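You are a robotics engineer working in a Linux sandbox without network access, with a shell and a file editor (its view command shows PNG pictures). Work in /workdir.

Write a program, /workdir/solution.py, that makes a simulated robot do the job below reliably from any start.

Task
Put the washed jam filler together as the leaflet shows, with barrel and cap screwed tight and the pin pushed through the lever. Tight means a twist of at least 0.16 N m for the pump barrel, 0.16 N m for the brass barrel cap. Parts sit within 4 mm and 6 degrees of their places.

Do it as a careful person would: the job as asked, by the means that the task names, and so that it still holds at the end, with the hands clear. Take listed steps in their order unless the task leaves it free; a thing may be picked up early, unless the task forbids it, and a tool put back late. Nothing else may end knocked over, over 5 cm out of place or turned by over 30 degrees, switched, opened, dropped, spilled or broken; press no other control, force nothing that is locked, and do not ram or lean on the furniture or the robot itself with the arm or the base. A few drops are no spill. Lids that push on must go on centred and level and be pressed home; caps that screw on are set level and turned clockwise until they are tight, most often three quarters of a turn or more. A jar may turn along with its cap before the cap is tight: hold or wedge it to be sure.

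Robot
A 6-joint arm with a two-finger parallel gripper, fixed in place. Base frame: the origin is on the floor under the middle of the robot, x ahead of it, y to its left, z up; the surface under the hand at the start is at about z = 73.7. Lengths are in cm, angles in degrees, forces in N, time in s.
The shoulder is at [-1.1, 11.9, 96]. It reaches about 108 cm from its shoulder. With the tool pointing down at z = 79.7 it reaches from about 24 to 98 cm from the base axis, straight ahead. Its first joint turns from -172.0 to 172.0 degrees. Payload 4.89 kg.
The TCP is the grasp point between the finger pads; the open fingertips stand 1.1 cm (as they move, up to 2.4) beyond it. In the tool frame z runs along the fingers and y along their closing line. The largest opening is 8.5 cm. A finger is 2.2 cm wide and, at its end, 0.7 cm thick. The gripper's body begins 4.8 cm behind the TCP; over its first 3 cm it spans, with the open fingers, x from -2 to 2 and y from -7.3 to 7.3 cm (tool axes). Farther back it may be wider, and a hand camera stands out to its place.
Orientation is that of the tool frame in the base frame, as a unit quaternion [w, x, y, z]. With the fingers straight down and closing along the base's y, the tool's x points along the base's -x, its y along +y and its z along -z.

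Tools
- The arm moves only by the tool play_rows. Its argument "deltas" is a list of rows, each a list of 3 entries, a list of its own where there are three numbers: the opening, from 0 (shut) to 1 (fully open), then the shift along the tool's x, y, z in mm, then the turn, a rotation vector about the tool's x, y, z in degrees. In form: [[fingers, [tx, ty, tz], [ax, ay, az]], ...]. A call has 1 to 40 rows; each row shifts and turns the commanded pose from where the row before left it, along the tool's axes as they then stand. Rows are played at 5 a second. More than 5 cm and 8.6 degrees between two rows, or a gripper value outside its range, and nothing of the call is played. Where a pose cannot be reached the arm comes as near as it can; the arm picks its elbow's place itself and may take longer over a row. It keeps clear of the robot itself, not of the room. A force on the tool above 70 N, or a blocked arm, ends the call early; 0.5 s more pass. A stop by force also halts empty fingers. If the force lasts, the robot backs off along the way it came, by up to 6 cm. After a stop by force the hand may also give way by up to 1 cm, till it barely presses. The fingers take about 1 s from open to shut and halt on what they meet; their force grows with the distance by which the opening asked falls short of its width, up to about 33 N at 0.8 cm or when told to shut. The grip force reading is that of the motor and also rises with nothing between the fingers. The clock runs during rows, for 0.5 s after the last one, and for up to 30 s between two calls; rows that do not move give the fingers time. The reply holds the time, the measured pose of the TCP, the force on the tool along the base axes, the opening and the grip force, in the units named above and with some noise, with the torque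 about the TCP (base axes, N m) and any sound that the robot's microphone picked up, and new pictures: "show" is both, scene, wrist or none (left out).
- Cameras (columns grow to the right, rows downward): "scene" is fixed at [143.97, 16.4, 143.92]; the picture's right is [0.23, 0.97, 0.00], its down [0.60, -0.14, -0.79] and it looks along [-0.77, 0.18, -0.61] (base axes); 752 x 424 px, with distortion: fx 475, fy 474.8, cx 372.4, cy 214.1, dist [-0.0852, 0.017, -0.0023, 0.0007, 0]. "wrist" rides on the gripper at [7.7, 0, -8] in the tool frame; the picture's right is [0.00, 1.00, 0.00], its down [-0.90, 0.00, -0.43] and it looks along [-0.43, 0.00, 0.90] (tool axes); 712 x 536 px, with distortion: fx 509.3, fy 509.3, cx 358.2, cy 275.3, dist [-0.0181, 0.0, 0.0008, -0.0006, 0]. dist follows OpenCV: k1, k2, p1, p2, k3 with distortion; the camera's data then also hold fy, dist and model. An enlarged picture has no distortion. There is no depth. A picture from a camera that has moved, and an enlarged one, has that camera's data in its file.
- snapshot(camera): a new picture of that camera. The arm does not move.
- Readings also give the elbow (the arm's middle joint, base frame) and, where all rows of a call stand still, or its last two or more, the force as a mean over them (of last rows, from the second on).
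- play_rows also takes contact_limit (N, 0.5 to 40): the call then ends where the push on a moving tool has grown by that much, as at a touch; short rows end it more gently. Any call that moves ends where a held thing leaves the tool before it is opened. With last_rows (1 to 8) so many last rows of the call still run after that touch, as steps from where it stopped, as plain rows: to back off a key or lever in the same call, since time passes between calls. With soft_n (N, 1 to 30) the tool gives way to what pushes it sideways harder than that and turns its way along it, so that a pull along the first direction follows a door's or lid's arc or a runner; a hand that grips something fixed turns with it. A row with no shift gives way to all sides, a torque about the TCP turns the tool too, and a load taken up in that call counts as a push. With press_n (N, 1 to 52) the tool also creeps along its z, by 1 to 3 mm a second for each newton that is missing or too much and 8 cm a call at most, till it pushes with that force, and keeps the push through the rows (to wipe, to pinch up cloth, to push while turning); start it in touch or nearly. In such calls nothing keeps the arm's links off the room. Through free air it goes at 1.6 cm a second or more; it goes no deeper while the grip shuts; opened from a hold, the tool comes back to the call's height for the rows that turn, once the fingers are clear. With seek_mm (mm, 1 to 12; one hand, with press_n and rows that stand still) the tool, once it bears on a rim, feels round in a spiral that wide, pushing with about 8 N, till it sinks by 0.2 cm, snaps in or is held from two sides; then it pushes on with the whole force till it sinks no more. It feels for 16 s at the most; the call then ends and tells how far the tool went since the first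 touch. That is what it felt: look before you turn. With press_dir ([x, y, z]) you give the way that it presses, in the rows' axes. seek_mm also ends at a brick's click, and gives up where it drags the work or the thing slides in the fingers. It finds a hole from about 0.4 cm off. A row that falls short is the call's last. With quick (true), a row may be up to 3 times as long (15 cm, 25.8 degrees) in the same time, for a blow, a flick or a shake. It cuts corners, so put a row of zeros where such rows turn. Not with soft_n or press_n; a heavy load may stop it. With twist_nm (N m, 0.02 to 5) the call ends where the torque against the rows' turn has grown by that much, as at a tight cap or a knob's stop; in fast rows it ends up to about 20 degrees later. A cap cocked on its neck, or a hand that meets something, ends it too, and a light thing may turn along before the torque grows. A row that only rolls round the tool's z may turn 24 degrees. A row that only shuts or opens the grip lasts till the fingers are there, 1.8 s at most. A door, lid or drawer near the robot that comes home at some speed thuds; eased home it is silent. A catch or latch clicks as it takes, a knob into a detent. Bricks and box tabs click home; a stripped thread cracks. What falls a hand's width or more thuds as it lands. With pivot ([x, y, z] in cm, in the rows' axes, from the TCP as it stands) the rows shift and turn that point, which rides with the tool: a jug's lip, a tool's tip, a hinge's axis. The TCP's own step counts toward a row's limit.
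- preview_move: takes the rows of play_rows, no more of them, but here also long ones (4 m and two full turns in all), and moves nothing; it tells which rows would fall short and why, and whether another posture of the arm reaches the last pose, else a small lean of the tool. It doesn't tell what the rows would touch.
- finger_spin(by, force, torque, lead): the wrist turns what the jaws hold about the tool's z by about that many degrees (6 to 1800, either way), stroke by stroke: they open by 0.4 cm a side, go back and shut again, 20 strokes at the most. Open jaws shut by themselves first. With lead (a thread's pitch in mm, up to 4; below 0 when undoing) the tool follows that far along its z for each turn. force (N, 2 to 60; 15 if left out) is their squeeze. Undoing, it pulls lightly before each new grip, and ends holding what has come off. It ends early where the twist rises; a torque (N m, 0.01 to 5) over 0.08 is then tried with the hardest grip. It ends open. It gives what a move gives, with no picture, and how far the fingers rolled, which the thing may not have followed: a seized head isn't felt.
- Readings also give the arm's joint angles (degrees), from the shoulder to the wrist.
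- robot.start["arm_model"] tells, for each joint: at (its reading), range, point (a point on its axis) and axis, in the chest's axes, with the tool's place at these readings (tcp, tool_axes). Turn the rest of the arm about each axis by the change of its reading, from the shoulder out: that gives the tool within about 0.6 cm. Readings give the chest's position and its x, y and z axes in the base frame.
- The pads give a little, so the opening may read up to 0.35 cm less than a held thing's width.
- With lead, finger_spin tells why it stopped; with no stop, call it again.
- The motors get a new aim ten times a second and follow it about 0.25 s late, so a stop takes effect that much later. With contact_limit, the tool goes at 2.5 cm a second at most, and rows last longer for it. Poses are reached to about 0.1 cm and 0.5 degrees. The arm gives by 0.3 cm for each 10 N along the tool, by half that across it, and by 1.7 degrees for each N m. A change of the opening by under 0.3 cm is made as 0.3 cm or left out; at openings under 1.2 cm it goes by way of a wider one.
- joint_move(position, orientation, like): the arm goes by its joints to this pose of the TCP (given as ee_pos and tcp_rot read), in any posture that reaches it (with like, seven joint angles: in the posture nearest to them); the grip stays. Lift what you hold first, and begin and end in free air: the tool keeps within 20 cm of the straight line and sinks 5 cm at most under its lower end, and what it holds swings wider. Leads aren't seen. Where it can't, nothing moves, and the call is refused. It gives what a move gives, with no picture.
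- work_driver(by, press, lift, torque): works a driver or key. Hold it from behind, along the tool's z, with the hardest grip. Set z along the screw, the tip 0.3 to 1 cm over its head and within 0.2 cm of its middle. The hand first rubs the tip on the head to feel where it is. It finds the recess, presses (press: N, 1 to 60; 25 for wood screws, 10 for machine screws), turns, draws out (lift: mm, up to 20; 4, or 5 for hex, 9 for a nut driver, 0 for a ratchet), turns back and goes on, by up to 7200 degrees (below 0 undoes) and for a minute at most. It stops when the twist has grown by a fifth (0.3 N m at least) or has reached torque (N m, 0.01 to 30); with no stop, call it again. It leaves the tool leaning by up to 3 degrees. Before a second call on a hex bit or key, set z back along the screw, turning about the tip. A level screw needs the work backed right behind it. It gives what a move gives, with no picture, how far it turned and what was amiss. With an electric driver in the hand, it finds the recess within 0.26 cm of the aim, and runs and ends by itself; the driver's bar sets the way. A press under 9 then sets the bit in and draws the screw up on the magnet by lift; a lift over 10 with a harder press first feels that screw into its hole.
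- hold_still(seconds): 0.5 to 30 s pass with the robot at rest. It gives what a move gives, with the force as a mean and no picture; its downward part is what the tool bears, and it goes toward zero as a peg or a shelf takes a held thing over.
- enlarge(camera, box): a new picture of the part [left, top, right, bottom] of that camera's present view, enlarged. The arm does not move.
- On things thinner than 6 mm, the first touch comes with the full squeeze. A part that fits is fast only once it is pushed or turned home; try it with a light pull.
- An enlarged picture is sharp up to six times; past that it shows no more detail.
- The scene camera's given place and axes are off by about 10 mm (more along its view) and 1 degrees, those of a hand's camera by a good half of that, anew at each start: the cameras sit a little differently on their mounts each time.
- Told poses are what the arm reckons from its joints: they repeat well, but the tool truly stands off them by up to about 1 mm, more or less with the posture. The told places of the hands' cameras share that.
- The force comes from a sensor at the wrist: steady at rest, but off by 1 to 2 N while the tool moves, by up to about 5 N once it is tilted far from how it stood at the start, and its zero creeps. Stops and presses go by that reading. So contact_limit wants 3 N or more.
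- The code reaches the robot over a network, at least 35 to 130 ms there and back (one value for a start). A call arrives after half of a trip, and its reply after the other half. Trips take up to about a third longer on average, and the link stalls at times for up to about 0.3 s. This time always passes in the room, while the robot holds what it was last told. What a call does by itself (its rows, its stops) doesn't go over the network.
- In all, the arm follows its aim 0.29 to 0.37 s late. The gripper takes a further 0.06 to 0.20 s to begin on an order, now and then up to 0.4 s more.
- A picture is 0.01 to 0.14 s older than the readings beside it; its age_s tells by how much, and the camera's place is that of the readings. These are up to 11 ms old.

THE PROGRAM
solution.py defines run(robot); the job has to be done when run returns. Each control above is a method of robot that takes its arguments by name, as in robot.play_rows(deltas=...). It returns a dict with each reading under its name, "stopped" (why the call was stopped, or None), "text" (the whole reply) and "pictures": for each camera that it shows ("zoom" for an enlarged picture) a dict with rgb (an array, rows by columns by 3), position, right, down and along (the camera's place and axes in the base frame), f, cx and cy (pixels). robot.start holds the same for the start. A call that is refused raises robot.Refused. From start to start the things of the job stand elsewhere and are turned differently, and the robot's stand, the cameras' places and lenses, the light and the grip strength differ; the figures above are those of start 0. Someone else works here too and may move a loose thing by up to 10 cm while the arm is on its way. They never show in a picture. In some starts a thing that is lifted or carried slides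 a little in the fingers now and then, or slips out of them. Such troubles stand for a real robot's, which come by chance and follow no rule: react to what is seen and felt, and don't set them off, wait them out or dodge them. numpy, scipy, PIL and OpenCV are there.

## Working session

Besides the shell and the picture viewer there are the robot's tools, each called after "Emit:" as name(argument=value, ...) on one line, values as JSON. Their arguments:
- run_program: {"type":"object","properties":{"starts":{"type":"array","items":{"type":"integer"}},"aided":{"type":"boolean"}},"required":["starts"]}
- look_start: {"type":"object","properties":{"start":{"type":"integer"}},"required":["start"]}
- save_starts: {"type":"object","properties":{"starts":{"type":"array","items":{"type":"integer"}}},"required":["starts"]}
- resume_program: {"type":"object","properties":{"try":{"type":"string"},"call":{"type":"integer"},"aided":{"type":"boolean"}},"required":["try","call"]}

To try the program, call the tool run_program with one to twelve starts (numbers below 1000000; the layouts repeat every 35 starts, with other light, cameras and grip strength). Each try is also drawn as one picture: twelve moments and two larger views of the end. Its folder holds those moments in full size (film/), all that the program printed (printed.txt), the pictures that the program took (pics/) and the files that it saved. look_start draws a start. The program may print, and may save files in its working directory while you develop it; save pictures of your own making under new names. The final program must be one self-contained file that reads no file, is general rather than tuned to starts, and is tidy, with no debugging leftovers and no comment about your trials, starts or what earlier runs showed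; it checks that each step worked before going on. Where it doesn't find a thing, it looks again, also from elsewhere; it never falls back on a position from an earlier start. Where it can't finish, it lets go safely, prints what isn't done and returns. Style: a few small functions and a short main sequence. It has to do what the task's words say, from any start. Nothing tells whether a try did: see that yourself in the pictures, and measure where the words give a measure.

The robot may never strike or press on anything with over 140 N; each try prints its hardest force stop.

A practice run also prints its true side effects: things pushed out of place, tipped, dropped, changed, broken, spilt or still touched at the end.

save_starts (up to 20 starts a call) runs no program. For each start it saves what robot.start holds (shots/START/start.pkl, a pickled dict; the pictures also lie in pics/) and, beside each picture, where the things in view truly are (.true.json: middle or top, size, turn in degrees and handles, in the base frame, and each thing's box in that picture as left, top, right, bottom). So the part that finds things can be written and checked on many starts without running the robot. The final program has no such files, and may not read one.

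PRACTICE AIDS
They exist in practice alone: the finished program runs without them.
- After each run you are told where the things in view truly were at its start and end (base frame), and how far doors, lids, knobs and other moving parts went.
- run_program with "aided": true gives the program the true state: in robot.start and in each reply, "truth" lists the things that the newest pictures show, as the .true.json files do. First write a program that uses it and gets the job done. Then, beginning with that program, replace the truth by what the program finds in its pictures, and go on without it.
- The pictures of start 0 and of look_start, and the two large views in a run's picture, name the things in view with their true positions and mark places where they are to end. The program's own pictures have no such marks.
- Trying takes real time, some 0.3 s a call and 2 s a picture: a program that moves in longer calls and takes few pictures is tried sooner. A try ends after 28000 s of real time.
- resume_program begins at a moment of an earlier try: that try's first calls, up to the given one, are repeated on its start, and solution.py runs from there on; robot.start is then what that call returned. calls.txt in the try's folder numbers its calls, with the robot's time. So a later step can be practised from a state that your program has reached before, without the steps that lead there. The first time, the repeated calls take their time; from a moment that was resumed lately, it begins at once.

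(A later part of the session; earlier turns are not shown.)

```bash
cd /workdir && ls && wc -l src/* && cat build.sh && cat src/a_geometry.py src/b_models.py
```

```text
__pycache__
build.sh
built.py
d1.sh
exp
lg.sh
log.txt
mont.py
p1.sh
pics
runs
shots
show.py
sm.sh
solution.py
src
start0
sub.py
tab.py
v
  257 src/a_geometry.py
   94 src/b_models.py
  376 src/c_vision.py
  157 src/d_arm.py
  161 src/e_parts.py
  371 src/f_bench.py
  189 src/g_plan.py
  333 src/h_task.py
 1938 total
cd /workdir && cat src/[a-z]_*.py $@ > solution.py && python3 -m py_compile solution.py && wc -l solution.py
"""Puts the jam filler together. Lengths are in cm, angles in degrees, forces in N.

Every part has a small solid model. The models are fitted to the edges in the cameras' pictures to
tell where a part lies or how it sits in the fingers, and they keep the arm's moves clear.
"""
import collections
import contextlib
import copy
import functools
import itertools

import cv2
import numpy as np
from scipy.spatial.transform import Rotation

X, Y, Z = np.eye(3)


class Failed(Exception):
    """A step did not work out."""


class Lost(Failed):
    """A part was not found anywhere on the table."""


# ---------------------------------------------------------------- poses

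def unit(v):
    return np.asarray(v, float) / (np.linalg.norm(v, axis=-1, keepdims=True) + 1e-12)


def pose(rotation=np.eye(3), place=(0, 0, 0)):
    T = np.eye(4)
    T[:3, :3], T[:3, 3] = rotation, place
    return T


def shift(*place):
    return pose(place=np.hstack(place))


def turn(axis, degrees, about=(0, 0, 0)):
    R = cv2.Rodrigues(unit(axis) * np.radians(degrees))[0]
    return pose(R, about - R @ about)


def inv(T):
    return pose(T[:3, :3].T, -T[:3, :3].T @ T[:3, 3])


def apply(T, points):
    return np.asarray(points) @ T[:3, :3].T + T[:3, 3]


def rotvec(T):
    return Rotation.from_matrix(T[:3, :3]).as_rotvec()


def angle(a, b):
    return float(np.degrees(np.arccos(np.clip(unit(a) @ unit(b), -1, 1))))


def apart(A, B):
    """Distance and angle between two poses."""
    cosine = (np.sum(A[:3, :3] * B[:3, :3]) - 1) / 2
    return np.linalg.norm(A[:3, 3] - B[:3, 3]), np.degrees(np.arccos(np.clip(cosine, -1, 1)))


def heading(degrees):
    return np.array([np.cos(np.radians(degrees)), np.sin(np.radians(degrees)), 0])


def frame(place, z, y):
    """The pose with this z axis and a y axis as near to y as can be."""
    x = unit(np.cross(y, z))
    return pose(np.c_[x, np.cross(unit(z), x), unit(z)], place)


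def swing(a, b, about=(0, 0, 0)):
    """The least turn that takes direction a to direction b."""
    return turn(np.cross(a, b) + 1e-9 * np.cross(a, [1, 2, 3]), angle(a, b), about)


def upright(T):
    return swing(T[:3, 2], Z, T[:3, 3]) @ T


def between(A, B, step, step_degrees):
    """Poses on the straight way from A (left out) to B."""
    length, degrees = apart(A, B)
    count, axis = int(max(length / step, degrees / step_degrees)) + 1, rotvec(inv(A) @ B)
    return [shift((B - A)[:3, 3] * k) @ A @ turn(axis, degrees * k) for k in np.arange(1, count + 1) / count]


# ---------------------------------------------------------------- solids

class Solid:
    """A profile of (radius, height) points, anticlockwise, swept round a point or a rectangle."""

    def __init__(self, profile, colour, half=(0, 0), at=np.eye(4), drawn=True):
        self.profile, self.half = np.array(profile, float), np.array(half, float)
        self.colour, self.at, self.back, self.drawn = colour, at, inv(at), drawn
        self.sides = np.roll(self.profile, -1, 0) - self.profile
        self.normals = unit(self.sides[:, ::-1] * [1, -1])
        low, high = self.profile.min(0), self.profile.max(0)
        self.middle = apply(at, [0, 0, (low[1] + high[1]) / 2])
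        self.radius = np.hypot(np.linalg.norm(half) + high[0], (high[1] - low[1]) / 2)

    def _field(self):
        """The signed distance to the profile, as a table with its first cell and cell size."""
        cell = max(0.02, np.ptp(self.profile, axis=0).max() / 400)
        low = np.array([0, self.profile[:, 1].min()]) - 0.5
        corners = np.where((self.profile[:, :1] == 0) & [True, False], -1, self.profile)
        inside = np.zeros(((self.profile.max(0) + 0.5 - low) / cell).astype(int)[::-1], np.uint8)
        cv2.fillPoly(inside, [np.round((corners - low) / cell).astype(np.int32)], 1)
        depth = np.maximum(cv2.distanceTransform(inside, cv2.DIST_L2, 5) - 1, 0)
        return (cv2.distanceTransform(1 - inside, cv2.DIST_L2, 5) - depth) * cell, low, cell

    def distance(self, points):
        table, low, cell = self._field
        p = apply(self.back, points)
        out = np.maximum(np.abs(p[:, :2]) - self.half, 0)
        r, z = (np.hypot(out[:, 0], out[:, 1]) - low[0]) / cell, (p[:, 2] - low[1]) / cell
        i, j = np.minimum(r, table.shape[1] - 1), np.clip(z, 0, table.shape[0] - 1)
        near = table[(j + 0.5).astype(int), (i + 0.5).astype(int)]
        beyond = np.hypot(r - i, z - j) * cell
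        return np.where(beyond > 0, np.sqrt(near ** 2 + beyond * (beyond + 1)), near)

    def ring(self, radius, spacing):
        """Points of the swept outline at this radius, and their outward directions."""
        count = max(4, 4 * round(2 * np.pi * radius / spacing / 4))
        a = (np.arange(count) + 0.5) * 2 * np.pi / count
        outward = np.c_[np.cos(a), np.sin(a)]
        feet, outward = [np.sign(outward) * self.half], [outward]
        for k, sign in itertools.product((0, 1), (-1, 1)):
            count = round(2 * self.half[1 - k] / spacing)
            along = ((np.arange(count) + 0.5) / max(count, 1) * 2 - 1)[:, None] * np.eye(2)[1 - k]
            feet.append((along + sign * np.eye(2)[k]) * self.half)
            outward.append(np.tile(sign * np.eye(2)[k], (count, 1)))
        return np.vstack(feet) + radius * np.vstack(outward), np.vstack(outward)

    @functools.lru_cache(256)
    def skin(self, spacing, start=0.0):
        """Points all over the surface, and their normals."""
        points, normals = [np.zeros((0, 3))], [np.zeros((0, 3))]
        for corner, side, normal in zip(self.profile, self.sides, self.normals):
            count = int(np.ceil(np.linalg.norm(side) / spacing - start))
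            for r, z in corner + np.outer((np.arange(count) + start) / max(count, 1), side):
                if r > 0:
                    xy, out = self.ring(r, spacing)
                    points.append(np.c_[xy, np.full(len(xy), z)])
                    normals.append(np.c_[out * normal[0], np.full(len(xy), normal[1])])
            if (corner[0] == 0) != (corner[0] + side[0] == 0):
                x, y = np.meshgrid(*[np.linspace(-h, h, int(2 * h / spacing) + 3)[1:-1] for h in self.half])
                points.append(np.c_[x.ravel(), y.ravel(), np.full(x.size, corner[1])])
                normals.append(np.tile([0, 0, normal[1]], (x.size, 1)))
        return apply(self.at, np.vstack(points)), np.vstack(normals) @ self.at[:3, :3].T

    @functools.lru_cache(256)
    def _rims(self, spacing):
        """Per point of the profile's swept corners: place, tangent, both normals, sharpness."""
        rows = []
        for (r, z), after, before in zip(self.profile, self.normals, np.roll(self.normals, 1, 0)):
            if r > 0:
                xy, out = self.ring(r, spacing if self.half.any() else min(spacing, r * 0.6))
                one = np.ones(len(xy))
                row = np.c_[xy, z * one, -out[:, 1], out[:, 0], 0 * one, out * before[0], before[1] * one,
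                            out * after[0], after[1] * one, (before @ after < 0.8) * one]
                rows.append(row[4:] if self.half.any() and r < spacing else row)
        return np.split(np.vstack(rows), [3, 6, 9, 12], axis=1)

    def edges(self, eye, spacing):
        """Points and tangents of the creases and outlines that face the eye."""
        eye = apply(self.back, eye)
        p, tangent, before, after, sharp = self._rims(spacing)
        one, other = np.sum((eye - p) * before, 1) > 0, np.sum((eye - p) * after, 1) > 0
        keep = (one != other) | (one & (sharp[:, 0] > 0))
        points, tangents = [p[keep]], [tangent[keep]]
        feet = {(a * self.half[0], b * self.half[1]) for a in (-1, 1) for b in (-1, 1)}
        for corner, side, normal in zip(self.profile, self.sides, self.normals):
            count = round(np.hypot(*side) / spacing)
            if count == 0 or abs(normal[0]) < 0.1 or corner[0] == 0:
                continue
            r, z = (corner + np.outer((np.arange(count) + 0.5) / count, side)).T
            for foot, sign in itertools.product(feet, (-1, 1)):
                ex, ey = eye[:2] - foot
                cosine = (corner @ normal - eye[2] * normal[1]) / (normal[0] * np.hypot(ex, ey) + 1e-9)
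                if abs(cosine) < 1:
                    a = np.arctan2(ey, ex) + sign * np.arccos(cosine)
                    out = np.array([np.cos(a), np.sin(a)])
                    if min(out * foot) >= 0:
                        points.append(np.column_stack([foot + r[:, None] * out, z]))
                        tangents.append(np.tile(unit([*(out * side[0]), side[1]]), (count, 1)))
        return apply(self.at, np.vstack(points)), np.vstack(tangents) @ self.at[:3, :3].T


def rod(outline, colour, **more):
    """A turned solid without a bore."""
    return Solid([(0, outline[0][1]), *outline, (0, outline[-1][1])], colour, **more)


def tube(inner, outer, low, high, colour, **more):
    return Solid([(inner, low), (outer, low), (outer, high), (inner, high)], colour, **more)


def block(xs, ys, zs, colour, bevel=0.0, at=np.eye(4), drawn=True):
    r, low, high = bevel or 0.03, min(zs), max(zs)
    arc = [(r * np.cos(a), r - r * np.sin(a)) for a in np.radians([90, 60, 30, 0])] if bevel else [(r, 0)]
    return rod([(a, low + b) for a, b in arc] + [(a, high - b) for a, b in arc[::-1]], colour, drawn=drawn,
               half=(np.ptp(xs) / 2 - r, np.ptp(ys) / 2 - r), at=at @ shift(np.mean(xs), np.mean(ys), 0))


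class Shape:
    """Solids that are fixed to each other."""

    def __init__(self, *solids):
        self.solids = solids
        points = self.points(1.0)
        self.middle = (points.min(0) + points.max(0)) / 2
        self.radius = np.linalg.norm(points - self.middle, axis=1).max()
        self.spacing = np.clip(round(self.radius / 25, 2), 0.12, 0.4)

    def edge_count(self):
        """How many edge points a free view of it has."""
        return len(self.edges(self.middle + [30, 20, 40], self.spacing)[0])

    @functools.lru_cache(128)
    def points(self, spacing):
        return np.vstack([solid.skin(spacing)[0] for solid in self.solids])

    def distance(self, points):
        return np.min([solid.distance(points) for solid in self.solids], axis=0)

    def hides(self, points, eye):
        """Which points lie behind this shape as seen from the eye."""
        ray = unit(eye - points)
        nearest = np.sum((self.middle - points) * ray, 1)
        chord = self.radius ** 2 - np.sum((points + ray * nearest[:, None] - self.middle) ** 2, 1)
        half = np.sqrt(np.maximum(chord, 0))
        gone = np.maximum(nearest - half, 0.08)
        end = np.minimum(nearest + half, np.linalg.norm(eye - points, axis=1))
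        hidden, live = np.zeros(len(points), bool), np.flatnonzero(gone < end)
        while len(live):
            d = self.distance(points[live] + ray[live] * gone[live, None])
            hidden[live] = d < -0.015
            gone[live] += np.maximum(d, np.clip(gone[live] * 0.3, 0.06, 0.25))
            live = live[~hidden[live] & (gone[live] < end[live])]
        return hidden

    def edges(self, eye, spacing):
        found = [solid.edges(eye, spacing) for solid in self.solids if solid.drawn]
        points, tangents = (np.vstack(column) for column in zip(*found))
        seen = ~self.hides(points, eye)
        return points[seen], tangents[seen]


# ---------------------------------------------------------------- the things of the job

def wire_ring(radius, height, wire):
    around = np.radians(np.arange(0, 360, 30))
    return Solid(np.c_[radius + wire * np.cos(around), height + wire * np.sin(around)], "steel")


# Places on the base, whose origin is on the table under the barrel's axis.
PORT = shift(0, -5.7, 4.52) @ turn(X, 90)
FORK = shift(-7.5, 0, 17.1) @ turn(X, 90)
SOCKET = shift(0, 9.51, 0)
TRAY = shift(0, -10.11, 1.1)

TABLE_HALF, TABLE_HEIGHT = np.array([60, 31]), 73.7
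TABLE = Shape(block((-60, 60), (-31, 31), (-3, 0), "wood"))
BASE = Shape(
    block((-10.02, 5.98), (-14.18, 13.53), (0.1, 1.09), "steel", 0.15),
    block((-2.98, 2.98), (-3.47, 12.49), (1.09, 5.89), "steel", 0.15),
    Solid([(0.85, 5.89), (1.96, 5.89), (1.96, 6.93), (1.8, 7.09), (0.95, 7.09), (0.85, 6.99)], "steel"),
    Solid([(1.75, 5.89), (2.4, 5.89), (2.4, 7.34), (1.9, 7.34), (1.75, 7.19)], "steel", at=SOCKET),
    Solid([(0.63, -2.23), (1.26, -2.23), (1.26, 0), (0.78, 0), (0.63, -0.15)], "steel", at=PORT),
    tube(0.04, 0.37, 0, 0.32, "black", half=(2.9, 3.7), at=TRAY),
    block((-8.69, -6.31), (-1.14, 1.14), (1.09, 16.15), "steel", 0.15),
    block((-8.69, -8.45), (-0.55, 0.55), (16.15, 17.39), "steel"),
    tube(0.42, 1.19, 0.55, 1.15, "steel", at=FORK),
    tube(0.42, 1.19, -1.15, -0.55, "steel", at=FORK))
RACK = Shape(
    block((-10, 10), (-8.5, 8.5), (0, 0.5), "green", 0.12),
    *[block((x - a, x + a), (y - b, y + b), (0.5, top), "green") for x, y, a, b, top in [
        (-5.6, 6.0, 0.25, 0.8, 2.5), (2.0, 6.0, 0.25, 0.8, 2.5), (-4.05, -1.35, 0.78, 0.25, 2.7),
        (-4.05, -5.35, 1.3, 0.25, 2.1), (5.55, 1.1, 1.05, 0.25, 2.3), (5.55, -5.95, 0.88, 0.25, 2.6)]])
STAND = Shape(rod([(4.5, 0), (4.5, 0.5), (2.2, 0.5), (2.2, 1.5), (1.83, 1.5), (1.83, 0.5)], "green"))
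BOARD = shift(0, -9.65, 0.55) @ turn(X, 60)
LEAFLET = Shape(
    block((-21, 21), (0, 30.1), (-0.4, 0), "white", at=BOARD),
    block((-21, 21), (-9, 9.65), (0, 0.3), "white"),
    block((-14, 14), (1, 18), (0, 4), "white", at=shift(0, 9.65, 0) @ turn(X, 104), drawn=False))

PAN = Shape(rod([(0.21, 0), (0.35, 0.04), (0.45, 0.14), (0.49, 0.28), (0.49, 1.81), (0.29, 1.81), (0.29, 0.2)], "black",
                half=(2.28, 3.08)))
NOZZLE = Shape(rod([(0.48, 0), (0.59, 0.11), (0.59, 2.2), (1.14, 2.2), (1.14, 4.02), (0.43, 4.25),
                    (0.43, 8.6), (0.26, 9.6)], "steel"))
VALVE = Shape(rod([(0.72, 0), (0.8, 0.08), (0.8, 1.2), (1.21, 1.2), (1.21, 1.5), (1.05, 1.7), (0.6, 1.7),
                   (0.6, 3.1), (0.5, 3.2)], "red"))
SPRING = Shape(wire_ring(1.59, 3.5, 0.11), tube(1.52, 1.66, 0, 3.33, "steel"))
BARREL = Shape(Solid([(2.1, 0), (2.45, 0), (2.45, 5.96), (2.28, 5.96), (2.28, 7), (2.1, 7)], "steel"))
PISTON = Shape(rod([(1.85, 0), (1.95, 0.1), (1.95, 0.68)], "white"), rod([(1.95, 0.68), (1.95, 0.98)], "black"),
               rod([(1.95, 0.98), (1.95, 1.55)], "white"), rod([(0.6, 1.55), (0.6, 5.6), (0.5, 5.7)], "steel"))
CAP = Shape(Solid([(2.35, 0), (2.78, 0), (2.78, 1.6), (2.66, 1.71), (0.65, 1.71), (0.65, 1.1), (2.35, 1.1)], "yellow"))
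LEVER = Shape(tube(0.42, 0.9, -0.5, 0.5, "steel", at=turn(X, 90)),
              block((-0.59, 0.59), (-0.48, 0.48), (0.75, 10.55), "steel"),
              rod([(0.87, 10.55), (1.03, 15.0), (0.72, 15.5)], "black"))
PIN = Shape(rod([(0.16, 0), (0.28, 0.18), (0.28, 3.02)], "steel"),
            rod([(0.7, 3.02), (0.8, 3.12), (0.8, 5.22), (0.65, 5.38)], "blue"))
HOPPER = Shape(Solid([(1.3, 0), (1.69, 0), (1.69, 1.36), (2.4, 1.36), (2.4, 3.4), (5.2, 6.8), (5.2, 12), (4.9, 12),
                      (4.9, 6.9), (1.3, 3.4)], "white"))
LID = Shape(rod([(4.8, 0), (4.8, 0.62), (5.4, 0.62), (5.4, 0.93)], "yellow"),
            rod([(1.05, 0.93), (1.05, 3.1), (0.85, 3.3)], "black"))


# The plate that the arm stands on and the mast behind it, in the robot's frame.
PEDESTAL = Shape(block((-12, 17), (-21, 15), (70, 81), "black"), rod([(2.5, 81), (2.5, 170)], "black", at=shift(-6.3, -15.4, 0)))


def blanket(height):
    """The space over the table in which things may stand that have not been seen yet."""
    return Shape(block((-58, 58), (-29, 29), (0, height), "wood"))


def fingertip(gap):
    """How far the fingertips stand beyond the TCP at this opening."""
    return np.sqrt(32.5 - (gap / 2 - 0.55) ** 2) - 3.36


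@functools.lru_cache(128)
def fingers(gap):
    y, tip, solids = gap / 2, fingertip(gap), []
    knee, hinge = np.array([0, y + 1.9, tip - 4.5]), np.array([0, 6.1, -6.3 - 0.36 * gap])
    for side in (np.eye(4), turn(Z, 180)):
        solids += [block((-1.1, 1.1), (y, y + 0.73), (tip - 3.7, tip), "black", at=side),
                   block((-0.8, 0.8), (y + 0.7, y + 1.42), (tip - 3.7, tip - 0.55), "black", at=side, drawn=False),
                   block((-1.95, 1.95), (y + 0.1, y + 1.5), (tip - 5.6, tip - 3.65), "black", at=side, drawn=False),
                   block((-1.4, 1.4), (-0.75, 0.75), (-0.7, np.linalg.norm(hinge - knee) + 0.7), "black",
                         at=side @ frame(knee, hinge - knee, Y), drawn=False)]
    return Shape(*solids)


PALM = Shape(block((-2, 2), (-4.2, 4.2), (-9, -4.8), "black"),
             block((-3, 3), (-3.8, 3.8), (-10, -6.8), "black"),
             rod([(4, -20), (4, -8.5)], "black"),
             block((-5.8, -3), (-1.8, 1.8), (-12, -7.2), "black"),
             block((3, 10.6), (-1.9, 1.9), (-11.8, -7.2), "black"))
```

```bash
cd /workdir && cat src/c_vision.py
```

```text
# ---------------------------------------------------------------- pictures

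COLOURS = ["steel", "white", "black", "red", "blue", "yellow", "green", "wood", "ground"]
FAINT, RECOGNISED, LIKELY, SURE = 0.14, 0.33, 0.42, 0.52  # degrees of likeness


class Body:
    """A shape at a pose, in the room or in the tool's frame, and how sure that pose is."""

    def __init__(self, shape, T, doubt=(1, 1, 1, 5, 5, 5), on_tool=False):
        self.shape, self.on_tool, self.likeness = shape, on_tool, 1.0
        self.expect(T, doubt)

    def expect(self, T, doubt):
        self.T, self.prior, self.doubt = T, T, np.r_[doubt[:3], np.radians(doubt[3:])]

    @property
    def middle(self):
        return apply(self.T, self.shape.middle)

    @property
    def foot(self):
        """The height of its lowest point."""
        return apply(self.T, self.shape.points(0.4))[:, 2].min()


def ramp(values, zero, one):
    return np.clip((values - zero) / (one - zero), 0, 1)


class Camera(Body):
    """The true place of a lens against the told one, and the gains that rid its pictures of their colour cast."""

    def __init__(self):
        super().__init__(None, np.eye(4), (0.6, 0.6, 0.6, 0.4, 0.4, 0.4))
        self.gains = np.ones(3, np.float32)

    def balance(self, views):
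        """Takes the palest things in these views for a slightly warm grey."""
        pixels = np.vstack([cv2.blur(view.rgb, (8, 8))[::8, ::8].reshape(-1, 3) for view in views]).astype(np.float32)
        pixels = pixels[(pixels.min(1) > 60) & (pixels.max(1) < 245)]
        palest = pixels[np.argsort(pixels[:, 1] / pixels[:, 2])[:len(pixels) // 4]]
        self.gains = np.median(palest[:, 1:2] / palest, axis=0) * np.float32([1.07, 1, 0.91])


class View:
    """A picture, and the poses of its camera and of the hand."""

    def __init__(self, picture, camera, tool, gap):
        axes = Rotation.from_matrix(np.c_[picture["right"], picture["down"], picture["along"]])
        self.told, self.camera, self.tool = pose(axes.as_matrix(), picture["position"]), camera, tool
        self.f, self.centre, self.rgb = picture["f"], np.array([picture["cx"], picture["cy"]]), picture["rgb"]
        self.size, self.sifted = np.array(self.rgb.shape[1::-1]), False
        self.hand = [Body(fingers(round(gap, 1)), np.eye(4), on_tool=True)]
        if "dist" in picture:
            lens = np.array([[self.f, 0, picture["cx"]], [0, self.f, picture["cy"]], [0, 0, 1]])
            self.rgb = cv2.undistort(self.rgb, lens, np.array(picture["dist"]))

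    def to_lens(self, body=None):
        room = inv(self.told @ self.camera.T)
        return room if body is None else room @ self.tool @ body.T if body.on_tool else room @ body.T

    def pixels(self, points):
        return points[..., :2] / np.maximum(points[..., 2:], 0.5) * self.f + self.centre

    def shows(self, point, border=0):
        pixel = self.pixels(apply(self.to_lens(), point))
        return np.all((pixel > border) & (pixel < self.size - border), axis=-1)

    def slopes(self):
        lab = cv2.GaussianBlur(cv2.cvtColor(self.rgb.astype(np.float32) / 255, cv2.COLOR_RGB2Lab), (0, 0), 1.0)
        return cv2.Sobel(lab, -1, 1, 0, scale=1 / 8), cv2.Sobel(lab, -1, 0, 1, scale=1 / 8)

    def colours(self):
        """How much each pixel looks like each of COLOURS (0 to 255), judged against the wood."""
        rgb = self.rgb * self.camera.gains
        rgb = cv2.GaussianBlur(np.where(self.rgb > 250, rgb.max(2, keepdims=True), rgb), (0, 0), 0.8)
        warm, gold = np.moveaxis(-np.diff(np.log(rgb + 8), axis=2), 2, 0)
        wood = (warm > -0.02) & (warm < 0.6) & (gold > 0.28) & (gold < 0.62) & (rgb[..., 0] > 90)
        enough = wood.mean() > 0.05
        tint = (warm + gold) / (np.median((warm + gold)[wood]) if enough else 0.7)
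        light = rgb.max(2) / (np.median(rgb[wood, 0]) if enough else 190)
        blue = ramp(gold, -0.08, -0.3) * ramp(warm, 0, -0.2)
        green = ramp(warm, -0.08, -0.25) * ramp(gold, 0, 0.15)
        red = ramp(warm - gold, 0.25, 0.55)
        yellow = ramp(gold - 0.6 * warm, 0.38, 0.58) * (1 - green)
        black = ramp(light, 0.55, 0.3) * (1 - green) * (1 - blue) * ramp(tint, 1.2, 0.8)
        steel = ramp(tint, 0.85, 0.5) * (1 - green) * (1 - blue) * ramp(light, 0.15, 0.35)
        white = ramp(tint, 0.75, 0.45) * (1 - green) * (1 - blue) * ramp(light, 0.5, 0.85)
        wood = ramp(tint, 0.5, 0.8) * (1 - yellow) * (1 - red) * (1 - black) * (1 - green)
        return (np.dstack([steel, white, black, red, blue, yellow, green, wood, green + wood]) * 255).astype(np.uint8)

    def lines(self):
        """How strong an edge each pixel has in each of eight directions (0 to 255)."""
        gx, gy = self.slopes
        doubled = np.sum(gy * gy - gx * gx, 2) - 2j * np.sum(gx * gy, 2)
        size = np.sqrt(np.abs(doubled))
        strength = size ** 2 / (size ** 2 + 4) * 255
        return np.dstack([ramp((doubled * np.exp(-0.25j * np.pi * k)).real / (size ** 2 + 1e-6), 0.5, 0.9) * strength
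                          for k in range(8)]).astype(np.uint8)

    def sift(self, old, point):
        """Blanks out what an older view of this point from the same place shows, too."""
        corners = point + 10 * np.array([X, Y, -X, -Y])
        match = cv2.getPerspectiveTransform(*(np.float32(view.pixels(apply(view.to_lens(), corners))) for view in (old, self)))
        before = cv2.warpPerspective(old.rgb, match, self.size, borderMode=cv2.BORDER_REPLICATE)
        ratio = cv2.GaussianBlur(np.log((self.rgb + 40.0) / (before + 40.0)), (0, 0), 1.5)
        change = cv2.GaussianBlur(np.abs(ratio - np.median(ratio, axis=(0, 1))).max(2), (0, 0), 2)
        changed = cv2.dilate(np.uint8(change > 0.06), np.ones((5, 5)))[..., None]
        self.slopes, self.sifted = [slope * changed for slope in self.slopes], True
        self.colours = np.dstack([np.maximum(self.colours[..., :-1], 80) * changed, 255 * (1 - changed)])
        return self

    def covered(self, bodies):
        """A mask of the pixels that these bodies take up."""
        mask = np.zeros(self.size[::-1], np.uint8)
        for body in bodies:
            for solid in body.shape.solids:
                outline = self.pixels(apply(self.to_lens(body), solid.skin(1.0)[0]))
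                cv2.fillConvexPoly(mask, cv2.convexHull(outline.astype(np.int32)), 1)
        return mask

    def uncovered(self, bodies):
        """A mask of the pixels that show neither the fingers nor one of these bodies."""
        return cv2.erode(1 - self.covered(self.hand + bodies), np.ones((7, 7)), borderValue=0)


# ---------------------------------------------------------------- fitting shapes to edges

class Sighting:
    """A body's visible edge points in a view, each with the picture's edges across from it."""

    def __init__(self, body, view, reach, others=()):
        self.body, self.view = body, view
        lens = view.to_lens(body)
        points, tangents = body.shape.edges(inv(lens)[:3, 3], body.shape.spacing)
        seen = apply(lens, points)
        keep = np.all((view.pixels(seen) > 4) & (view.pixels(seen) < view.size - 5), axis=1) & (seen[:, 2] > 2)
        for other in [*view.hand, *others]:
            if other.shape is not body.shape:
                back = inv(view.to_lens(other))
                keep[keep] = ~other.shape.hides(apply(back, seen[keep]), back[:3, 3])
        self.points, pixels = points[keep], view.pixels(seen[keep])
        self.normals = unit(view.pixels(apply(lens, (points + 0.01 * tangents)[keep])) - pixels)[:, ::-1] * [1, -1]
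        self.scale = view.f / np.median(seen[keep, 2]) if keep.any() else 1
        self.owner, self.place, self.strength = np.zeros((3, 0), int)
        if keep.any():
            self._scan(pixels, int(reach * self.scale + 4))

    def _scan(self, pixels, width):
        grid = (pixels[:, None] + self.normals[:, None] * np.arange(-width, width + 1)[:, None]).astype(np.float32)
        gx, gy = (cv2.remap(slope, grid, None, cv2.INTER_LINEAR) for slope in self.view.slopes)
        across = np.linalg.norm(gx * self.normals[:, :1, None] + gy * self.normals[:, 1:, None], axis=2)
        before, peak, after = across[:, :-2], across[:, 1:-1], across[:, 2:]
        at = np.nonzero((peak > before) & (peak >= after) & (peak > 0.3))
        fraction = 0.5 * (before - after)[at] / (before - 2 * peak + after)[at]
        squareness = peak[at] ** 2 / np.sum(gx ** 2 + gy ** 2, 2)[:, 1:-1][at]
        self.owner = at[0]
        self.place = np.sum(pixels * self.normals, 1)[at[0]] + at[1] + 1 - width + fraction
        self.strength = peak[at] / (peak[at] + 2) * squareness ** 6

    def match(self, tolerance):
        """The points in the lens's frame, their miss in pixels, and how well an edge backs each."""
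        seen = apply(self.view.to_lens(self.body), self.points)
        miss = self.place - np.sum(self.view.pixels(seen) * self.normals, 1)[self.owner]
        weight = self.strength * np.exp(-0.5 * (miss / np.hypot(tolerance * self.scale, 0.8)) ** 2)
        total = np.bincount(self.owner, weight, len(seen))
        return seen, np.bincount(self.owner, weight * miss, len(seen)) / (total + 1e-9), total / (total + 0.25)


def adjust(sightings, free, tolerance):
    """One least-squares step of the free bodies and cameras toward the edges."""
    rows, misses = [], []
    for k, body in enumerate(free):
        rows.append(np.zeros((6, len(free), 6)))
        rows[-1][:, k] = np.kron(np.eye(2), body.T[:3, :3]) / body.doubt[:, None]
        misses.append(np.r_[(body.prior - body.T)[:3, 3], rotvec(body.prior @ inv(body.T))] / body.doubt)
    for s in sightings:
        seen, miss, backing = s.match(tolerance)
        weight = np.sqrt(backing / max(1, len(seen) / 150)) / np.hypot(0.03 * s.scale, 1)
        pull = np.c_[s.normals, -np.sum(s.normals * seen[:, :2], 1) / seen[:, 2]] * (weight * s.view.f / seen[:, 2])[:, None]
        rows.append(np.zeros((len(seen), len(free), 6)))
        misses.append(miss * weight)
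        if s.body in free:
            own = pull @ s.view.to_lens(s.body)[:3, :3]
            rows[-1][:, free.index(s.body)] = np.c_[own, np.cross(s.points, own)]
        if s.view.camera in free:
            rows[-1][:, free.index(s.view.camera)] = -np.c_[pull, np.cross(seen, pull)]
    J = np.vstack(rows).reshape(-1, 6 * len(free))
    for body, step in zip(free, np.linalg.solve(J.T @ J, J.T @ np.concatenate(misses)).reshape(-1, 6)):
        body.T = body.T @ pose(cv2.Rodrigues(step[3:])[0], step[:3])


def sight(bodies, views, reach, others):
    return [Sighting(body, view, reach, others) for body in bodies for view in views
            if body.on_tool or view.shows(apply(body.T, body.shape.points(2.0))).any()]


def support(sightings, blanks=8):
    """The share of the edge points that the pictures bear out. The blanks count against too few points."""
    backing = np.concatenate([np.zeros(blanks)] + [s.match(0.03)[2] for s in sightings])
    return float(np.mean(ramp(backing, 0.2, 0.55)))


def fit(bodies, views, reaches=(0.5, 0.2, 0.08), others=(), free=None):
    """Moves the bodies onto their edges, looking ever less far. Returns the support."""
    for reach in reaches:
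        sightings = sight(bodies, views, reach, others)
        for share in (0.5, 0.5, 0.35, 0.25, 0.18, 0.18):
            adjust(sightings, bodies if free is None else free, reach * share)
    return support(sightings)


def colour_match(body, views, others=()):
    """How far the body's visible surface has its colours in the pictures. Steel may mirror the table."""
    spacing, found = round(body.shape.radius / 7, 2), [np.full(1, 0.4)]
    for view, solid in itertools.product(views, [s for s in body.shape.solids if s.drawn]):
        lens, (points, normals) = view.to_lens(body), solid.skin(spacing, 0.5)
        to_eye, up = unit(inv(lens)[:3, 3] - points), view.to_lens()[:3, 2] @ lens[:3, :3]
        facing = np.sum(to_eye * normals, 1)
        mirrors_table = (2 * facing * (normals @ up) < to_eye @ up) & (solid.colour == "steel")
        seen = apply(lens, points)
        keep = (facing > 0.4) & np.all((view.pixels(seen) > 0) & (view.pixels(seen) < view.size - 1), axis=1)
        for other in {body, *view.hand, *others} if keep.any() else ():
            back = inv(view.to_lens(other))
            keep[keep] = ~other.shape.hides(apply(back, seen[keep]), back[:3, 3])
        u, v = np.round(view.pixels(seen[keep])).astype(int).T
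        colours = view.colours[v, u] / 255
        found.append(np.maximum(colours[:, COLOURS.index(solid.colour)], 0.4 * colours[:, -1] * mirrors_table[keep]))
    return float(np.mean(np.concatenate(found)))


def likeness(body, views, others=()):
    """From 0 to 1, how much the pictures look as if the body were there."""
    edges = support(sight([body], views, 0.1, others), body.shape.edge_count * min(len(views), 2) // 4)
    return 1.25 * edges * min(1, 0.25 + 1.5 * colour_match(body, views, others))


# ---------------------------------------------------------------- searching for a shape

class Template:
    """A resting shape seen from above: coloured spots, spots of ground round it, and edges."""

    def __init__(self, shape, rest):
        eye, spots = apply(inv(rest), [0.1, 0.2, 300]), []
        for solid in (s for s in shape.solids if s.drawn):
            points, normals = solid.skin(round(min(shape.radius / 14, 0.6), 2), 0.1)
            points = (points - 0.15 * normals)[(normals @ rest[2, :3] > -0.1) & ~shape.hides(points + 0.05 * normals, eye)]
            spots.append(np.c_[apply(rest, points), np.full(len(points), COLOURS.index(solid.colour))])
        outline = cv2.convexHull(apply(rest, shape.points(0.5))[:, :2].astype(np.float32))[:, 0]
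        ways = np.array([heading(a)[:2] for a in range(15, 360, 30)])
        reach = np.max(outline @ ways.T, axis=0) + 0.5 + shape.radius / 8
        halo = ways * np.min(reach / np.maximum(ways @ ways.T, 1e-3), axis=1)[:, None]
        around = COLOURS.index("wood" if shape.solids[0].colour == "green" else "ground")
        self.spots, self.halo = self.thin(np.vstack(spots), 26), np.c_[halo, np.zeros(12), np.full(12, around)]
        points, tangents = shape.edges(eye, round(shape.radius / 20, 2))
        edges = np.c_[apply(rest, points), apply(rest, points + 0.1 * tangents)]
        self.edges = self.thin(edges[np.abs(tangents @ rest[2, :3]) < 0.95], 70)

    @staticmethod
    def thin(rows, count):
        """So many rows whose points lie far from each other."""
        chosen, gaps = [], np.full(len(rows), np.inf)
        for _ in range(count):
            chosen.append(rows[np.argmax(gaps)])
            gaps = np.minimum(gaps, np.linalg.norm(rows[:, :3] - chosen[-1][:3], axis=1))
        return np.array(chosen)

    def likely(self, places, views, masks):
        """Those places round which the pictures show the most of the shape's colours."""
        colours, found, seen = np.unique(self.spots[:, 3]).astype(int), 0, 0.2
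        middles = places + np.mean(self.spots[:, 2]) * Z
        for view, mask in zip(views, masks):
            u, v = np.clip(view.pixels(apply(view.to_lens(), middles)), 0, view.size - 1).astype(int).T
            found += cv2.blur(view.colours[..., colours].max(2) * mask, (15, 15))[v, u] * mask[v, u].astype(float)
            seen += mask[v, u]
        return places[np.argsort(-found / seen)[:3000]]

    def score(self, guesses, views, masks, tolerance=None):
        """Scores rows of (x, y, z, yaw) by colour, by the ground round them and, given a tolerance, by edges."""
        sums, counts = np.zeros((2, 3, len(guesses)))
        for view, mask in zip(views, masks):
            inside = np.flatnonzero(view.shows(guesses[:, :3], -60))
            probes = [(view.colours, *self._project(spots[:, :3], guesses[inside], view), spots[:, 3])
                      for spots in (self.spots, self.halo)]
            if tolerance and len(inside):
                start, end = (self._project(p, guesses[inside], view) for p in np.hsplit(self.edges, 2))
                width = int(tolerance * view.f / np.linalg.norm(guesses[inside[0], :3] - view.told[:3, 3])) | 1
                probes.append((cv2.dilate(view.lines, np.ones((width, width))), *start,
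                               np.round(np.arctan2(*(end - start)[::-1]) * 8 / np.pi) % 8))
            for k, (picture, *index) in enumerate(probes):
                u, v, layer = (values.astype(int) for values in index)
                sums[k, inside] += np.mean(picture[v, u, layer] * mask[v, u], 1)
                counts[k, inside] += np.mean(mask[v, u], 1)
        return [0.7, 0.3, 1] @ (sums / 255 / (counts + 0.15))

    @staticmethod
    def _project(points, guesses, view):
        lens, (x, y, z) = view.to_lens(), points.T
        terms = np.c_[np.cos(guesses[:, 3]), np.sin(guesses[:, 3]), np.ones(len(guesses))].astype(np.float32)
        places = apply(lens, guesses[:, :3]).astype(np.float32)
        u, v, depth = (terms @ np.array([a * x + b * y, b * x - a * y, c * z], np.float32) + places[:, k:k + 1]
                       for k, (a, b, c) in enumerate(lens[:3, :3]))
        scale = np.float32(view.f) / np.maximum(depth, 1)
        return np.array([np.clip(w * scale + float(c + 0.5), 0, int(n - 1)) for w, c, n in zip((u, v), view.centre, view.size)])


def best_spread(guesses, scores, cell, each, count):
    """The best guesses, at most so many in each square cell."""
    order = np.argsort(-scores)[:60 * count]
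    key = np.floor(guesses[order, :2] / cell) @ [1, 1000]
    grouped = np.argsort(key, kind="stable")
    rank = np.arange(len(key)) - np.searchsorted(key[grouped], key[grouped])
    return guesses[order[np.sort(grouped[rank < each])[:count]]]


def search(shape, rest, views, masks, ground, lifts=(0,), round_=False, count=4):
    """Likely poses of a resting shape, from coarse to fine. ground(step) gives the places to try."""
    template, step = Template(shape, rest), max(0.5, shape.radius / 8)
    yaw_step = 0 if round_ else 2 * np.pi / np.clip(round(6 * shape.radius / step), 16, 36)
    places = template.likely(ground(step) + np.median(lifts) * Z, views, masks)
    yaws = np.arange(0, 6.28, yaw_step or 7)
    guesses = np.c_[np.repeat(places, len(yaws), 0), np.tile(yaws, len(places))]
    scores = np.concatenate([template.score(chunk, views, masks) for chunk in np.array_split(guesses, 1 + len(guesses) // 8000)])
    guesses = best_spread(guesses, scores, 6 * step, 3 if round_ else 20, 400)
    cell = np.array([step, step, np.ptp(lifts), yaw_step])
    while cell[0] > 0.2:
        cell /= 2
        guesses = (guesses[:, None] + list(itertools.product(*[{-size / 2, size / 2} for size in cell]))).reshape(-1, 4)
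        guesses = best_spread(guesses, template.score(guesses, views, masks, cell[0]), 3, 40, 300)
    found = []
    while len(guesses) and len(found) < count:
        found += [shift(guesses[0, :3]) @ turn(Z, np.degrees(guesses[0, 3]) + flip) @ rest
                  for flip in ([0] if round_ else [0, 180])]
        gaps = guesses - guesses[0]
        guesses = guesses[(np.hypot(gaps[:, 0], gaps[:, 1]) > 1.2) | (np.cos(2 * gaps[:, 3]) < 0.3)]
    return found


def resting(shape, T):
    """This attitude of the shape, set down on z = 0 with its middle over the origin."""
    return shift(-apply(T, shape.middle)[:2], -apply(T, shape.points(0.3))[:, 2].min()) @ T


def plan_of(views, masks, height):
    """Maps of a level plane, a cm to the pixel: how far any picture shows bare ground there, and where one looks."""
    x, y = np.meshgrid(*[np.arange(-160.0, 161)] * 2)
    bare, seen = 0, 0
    for view, mask in zip(views, masks):
        pixels = view.pixels(apply(view.to_lens(), np.dstack([x, y, 0 * x + height]))).astype(np.float32)
        mask = cv2.remap(mask, pixels, None, cv2.INTER_NEAREST)
        bare = np.maximum(bare, mask * cv2.remap(view.colours[..., -1] / 255, pixels, None, cv2.INTER_LINEAR))
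        seen = np.maximum(seen, mask)
    return bare ** 2, seen


def best_rectangle(plan, size, height, border=0):
    """The pose of a rectangle that has the most of the map inside, and the least in a border round it."""
    found = []
    for yaw in range(180):
        turned = cv2.warpAffine(plan, cv2.getRotationMatrix2D((160, 160), yaw, 1), plan.shape)
        inner, outer = (cv2.boxFilter(turned, -1, tuple(np.add(size, 2 * more)), normalize=False) for more in (0, border))
        _, score, _, place = cv2.minMaxLoc(3 * inner - 2 * outer)
        found.append((score, yaw, place))
    _, yaw, place = max(found)
    return turn(Z, yaw) @ shift(place[0] - 160.5, place[1] - 160.5, height)


def find_table(views, height):
    bare, seen = plan_of(views, [view.uncovered([]) for view in views], height)
    return best_rectangle(bare - 0.15 * seen, 2 * TABLE_HALF, height)
```

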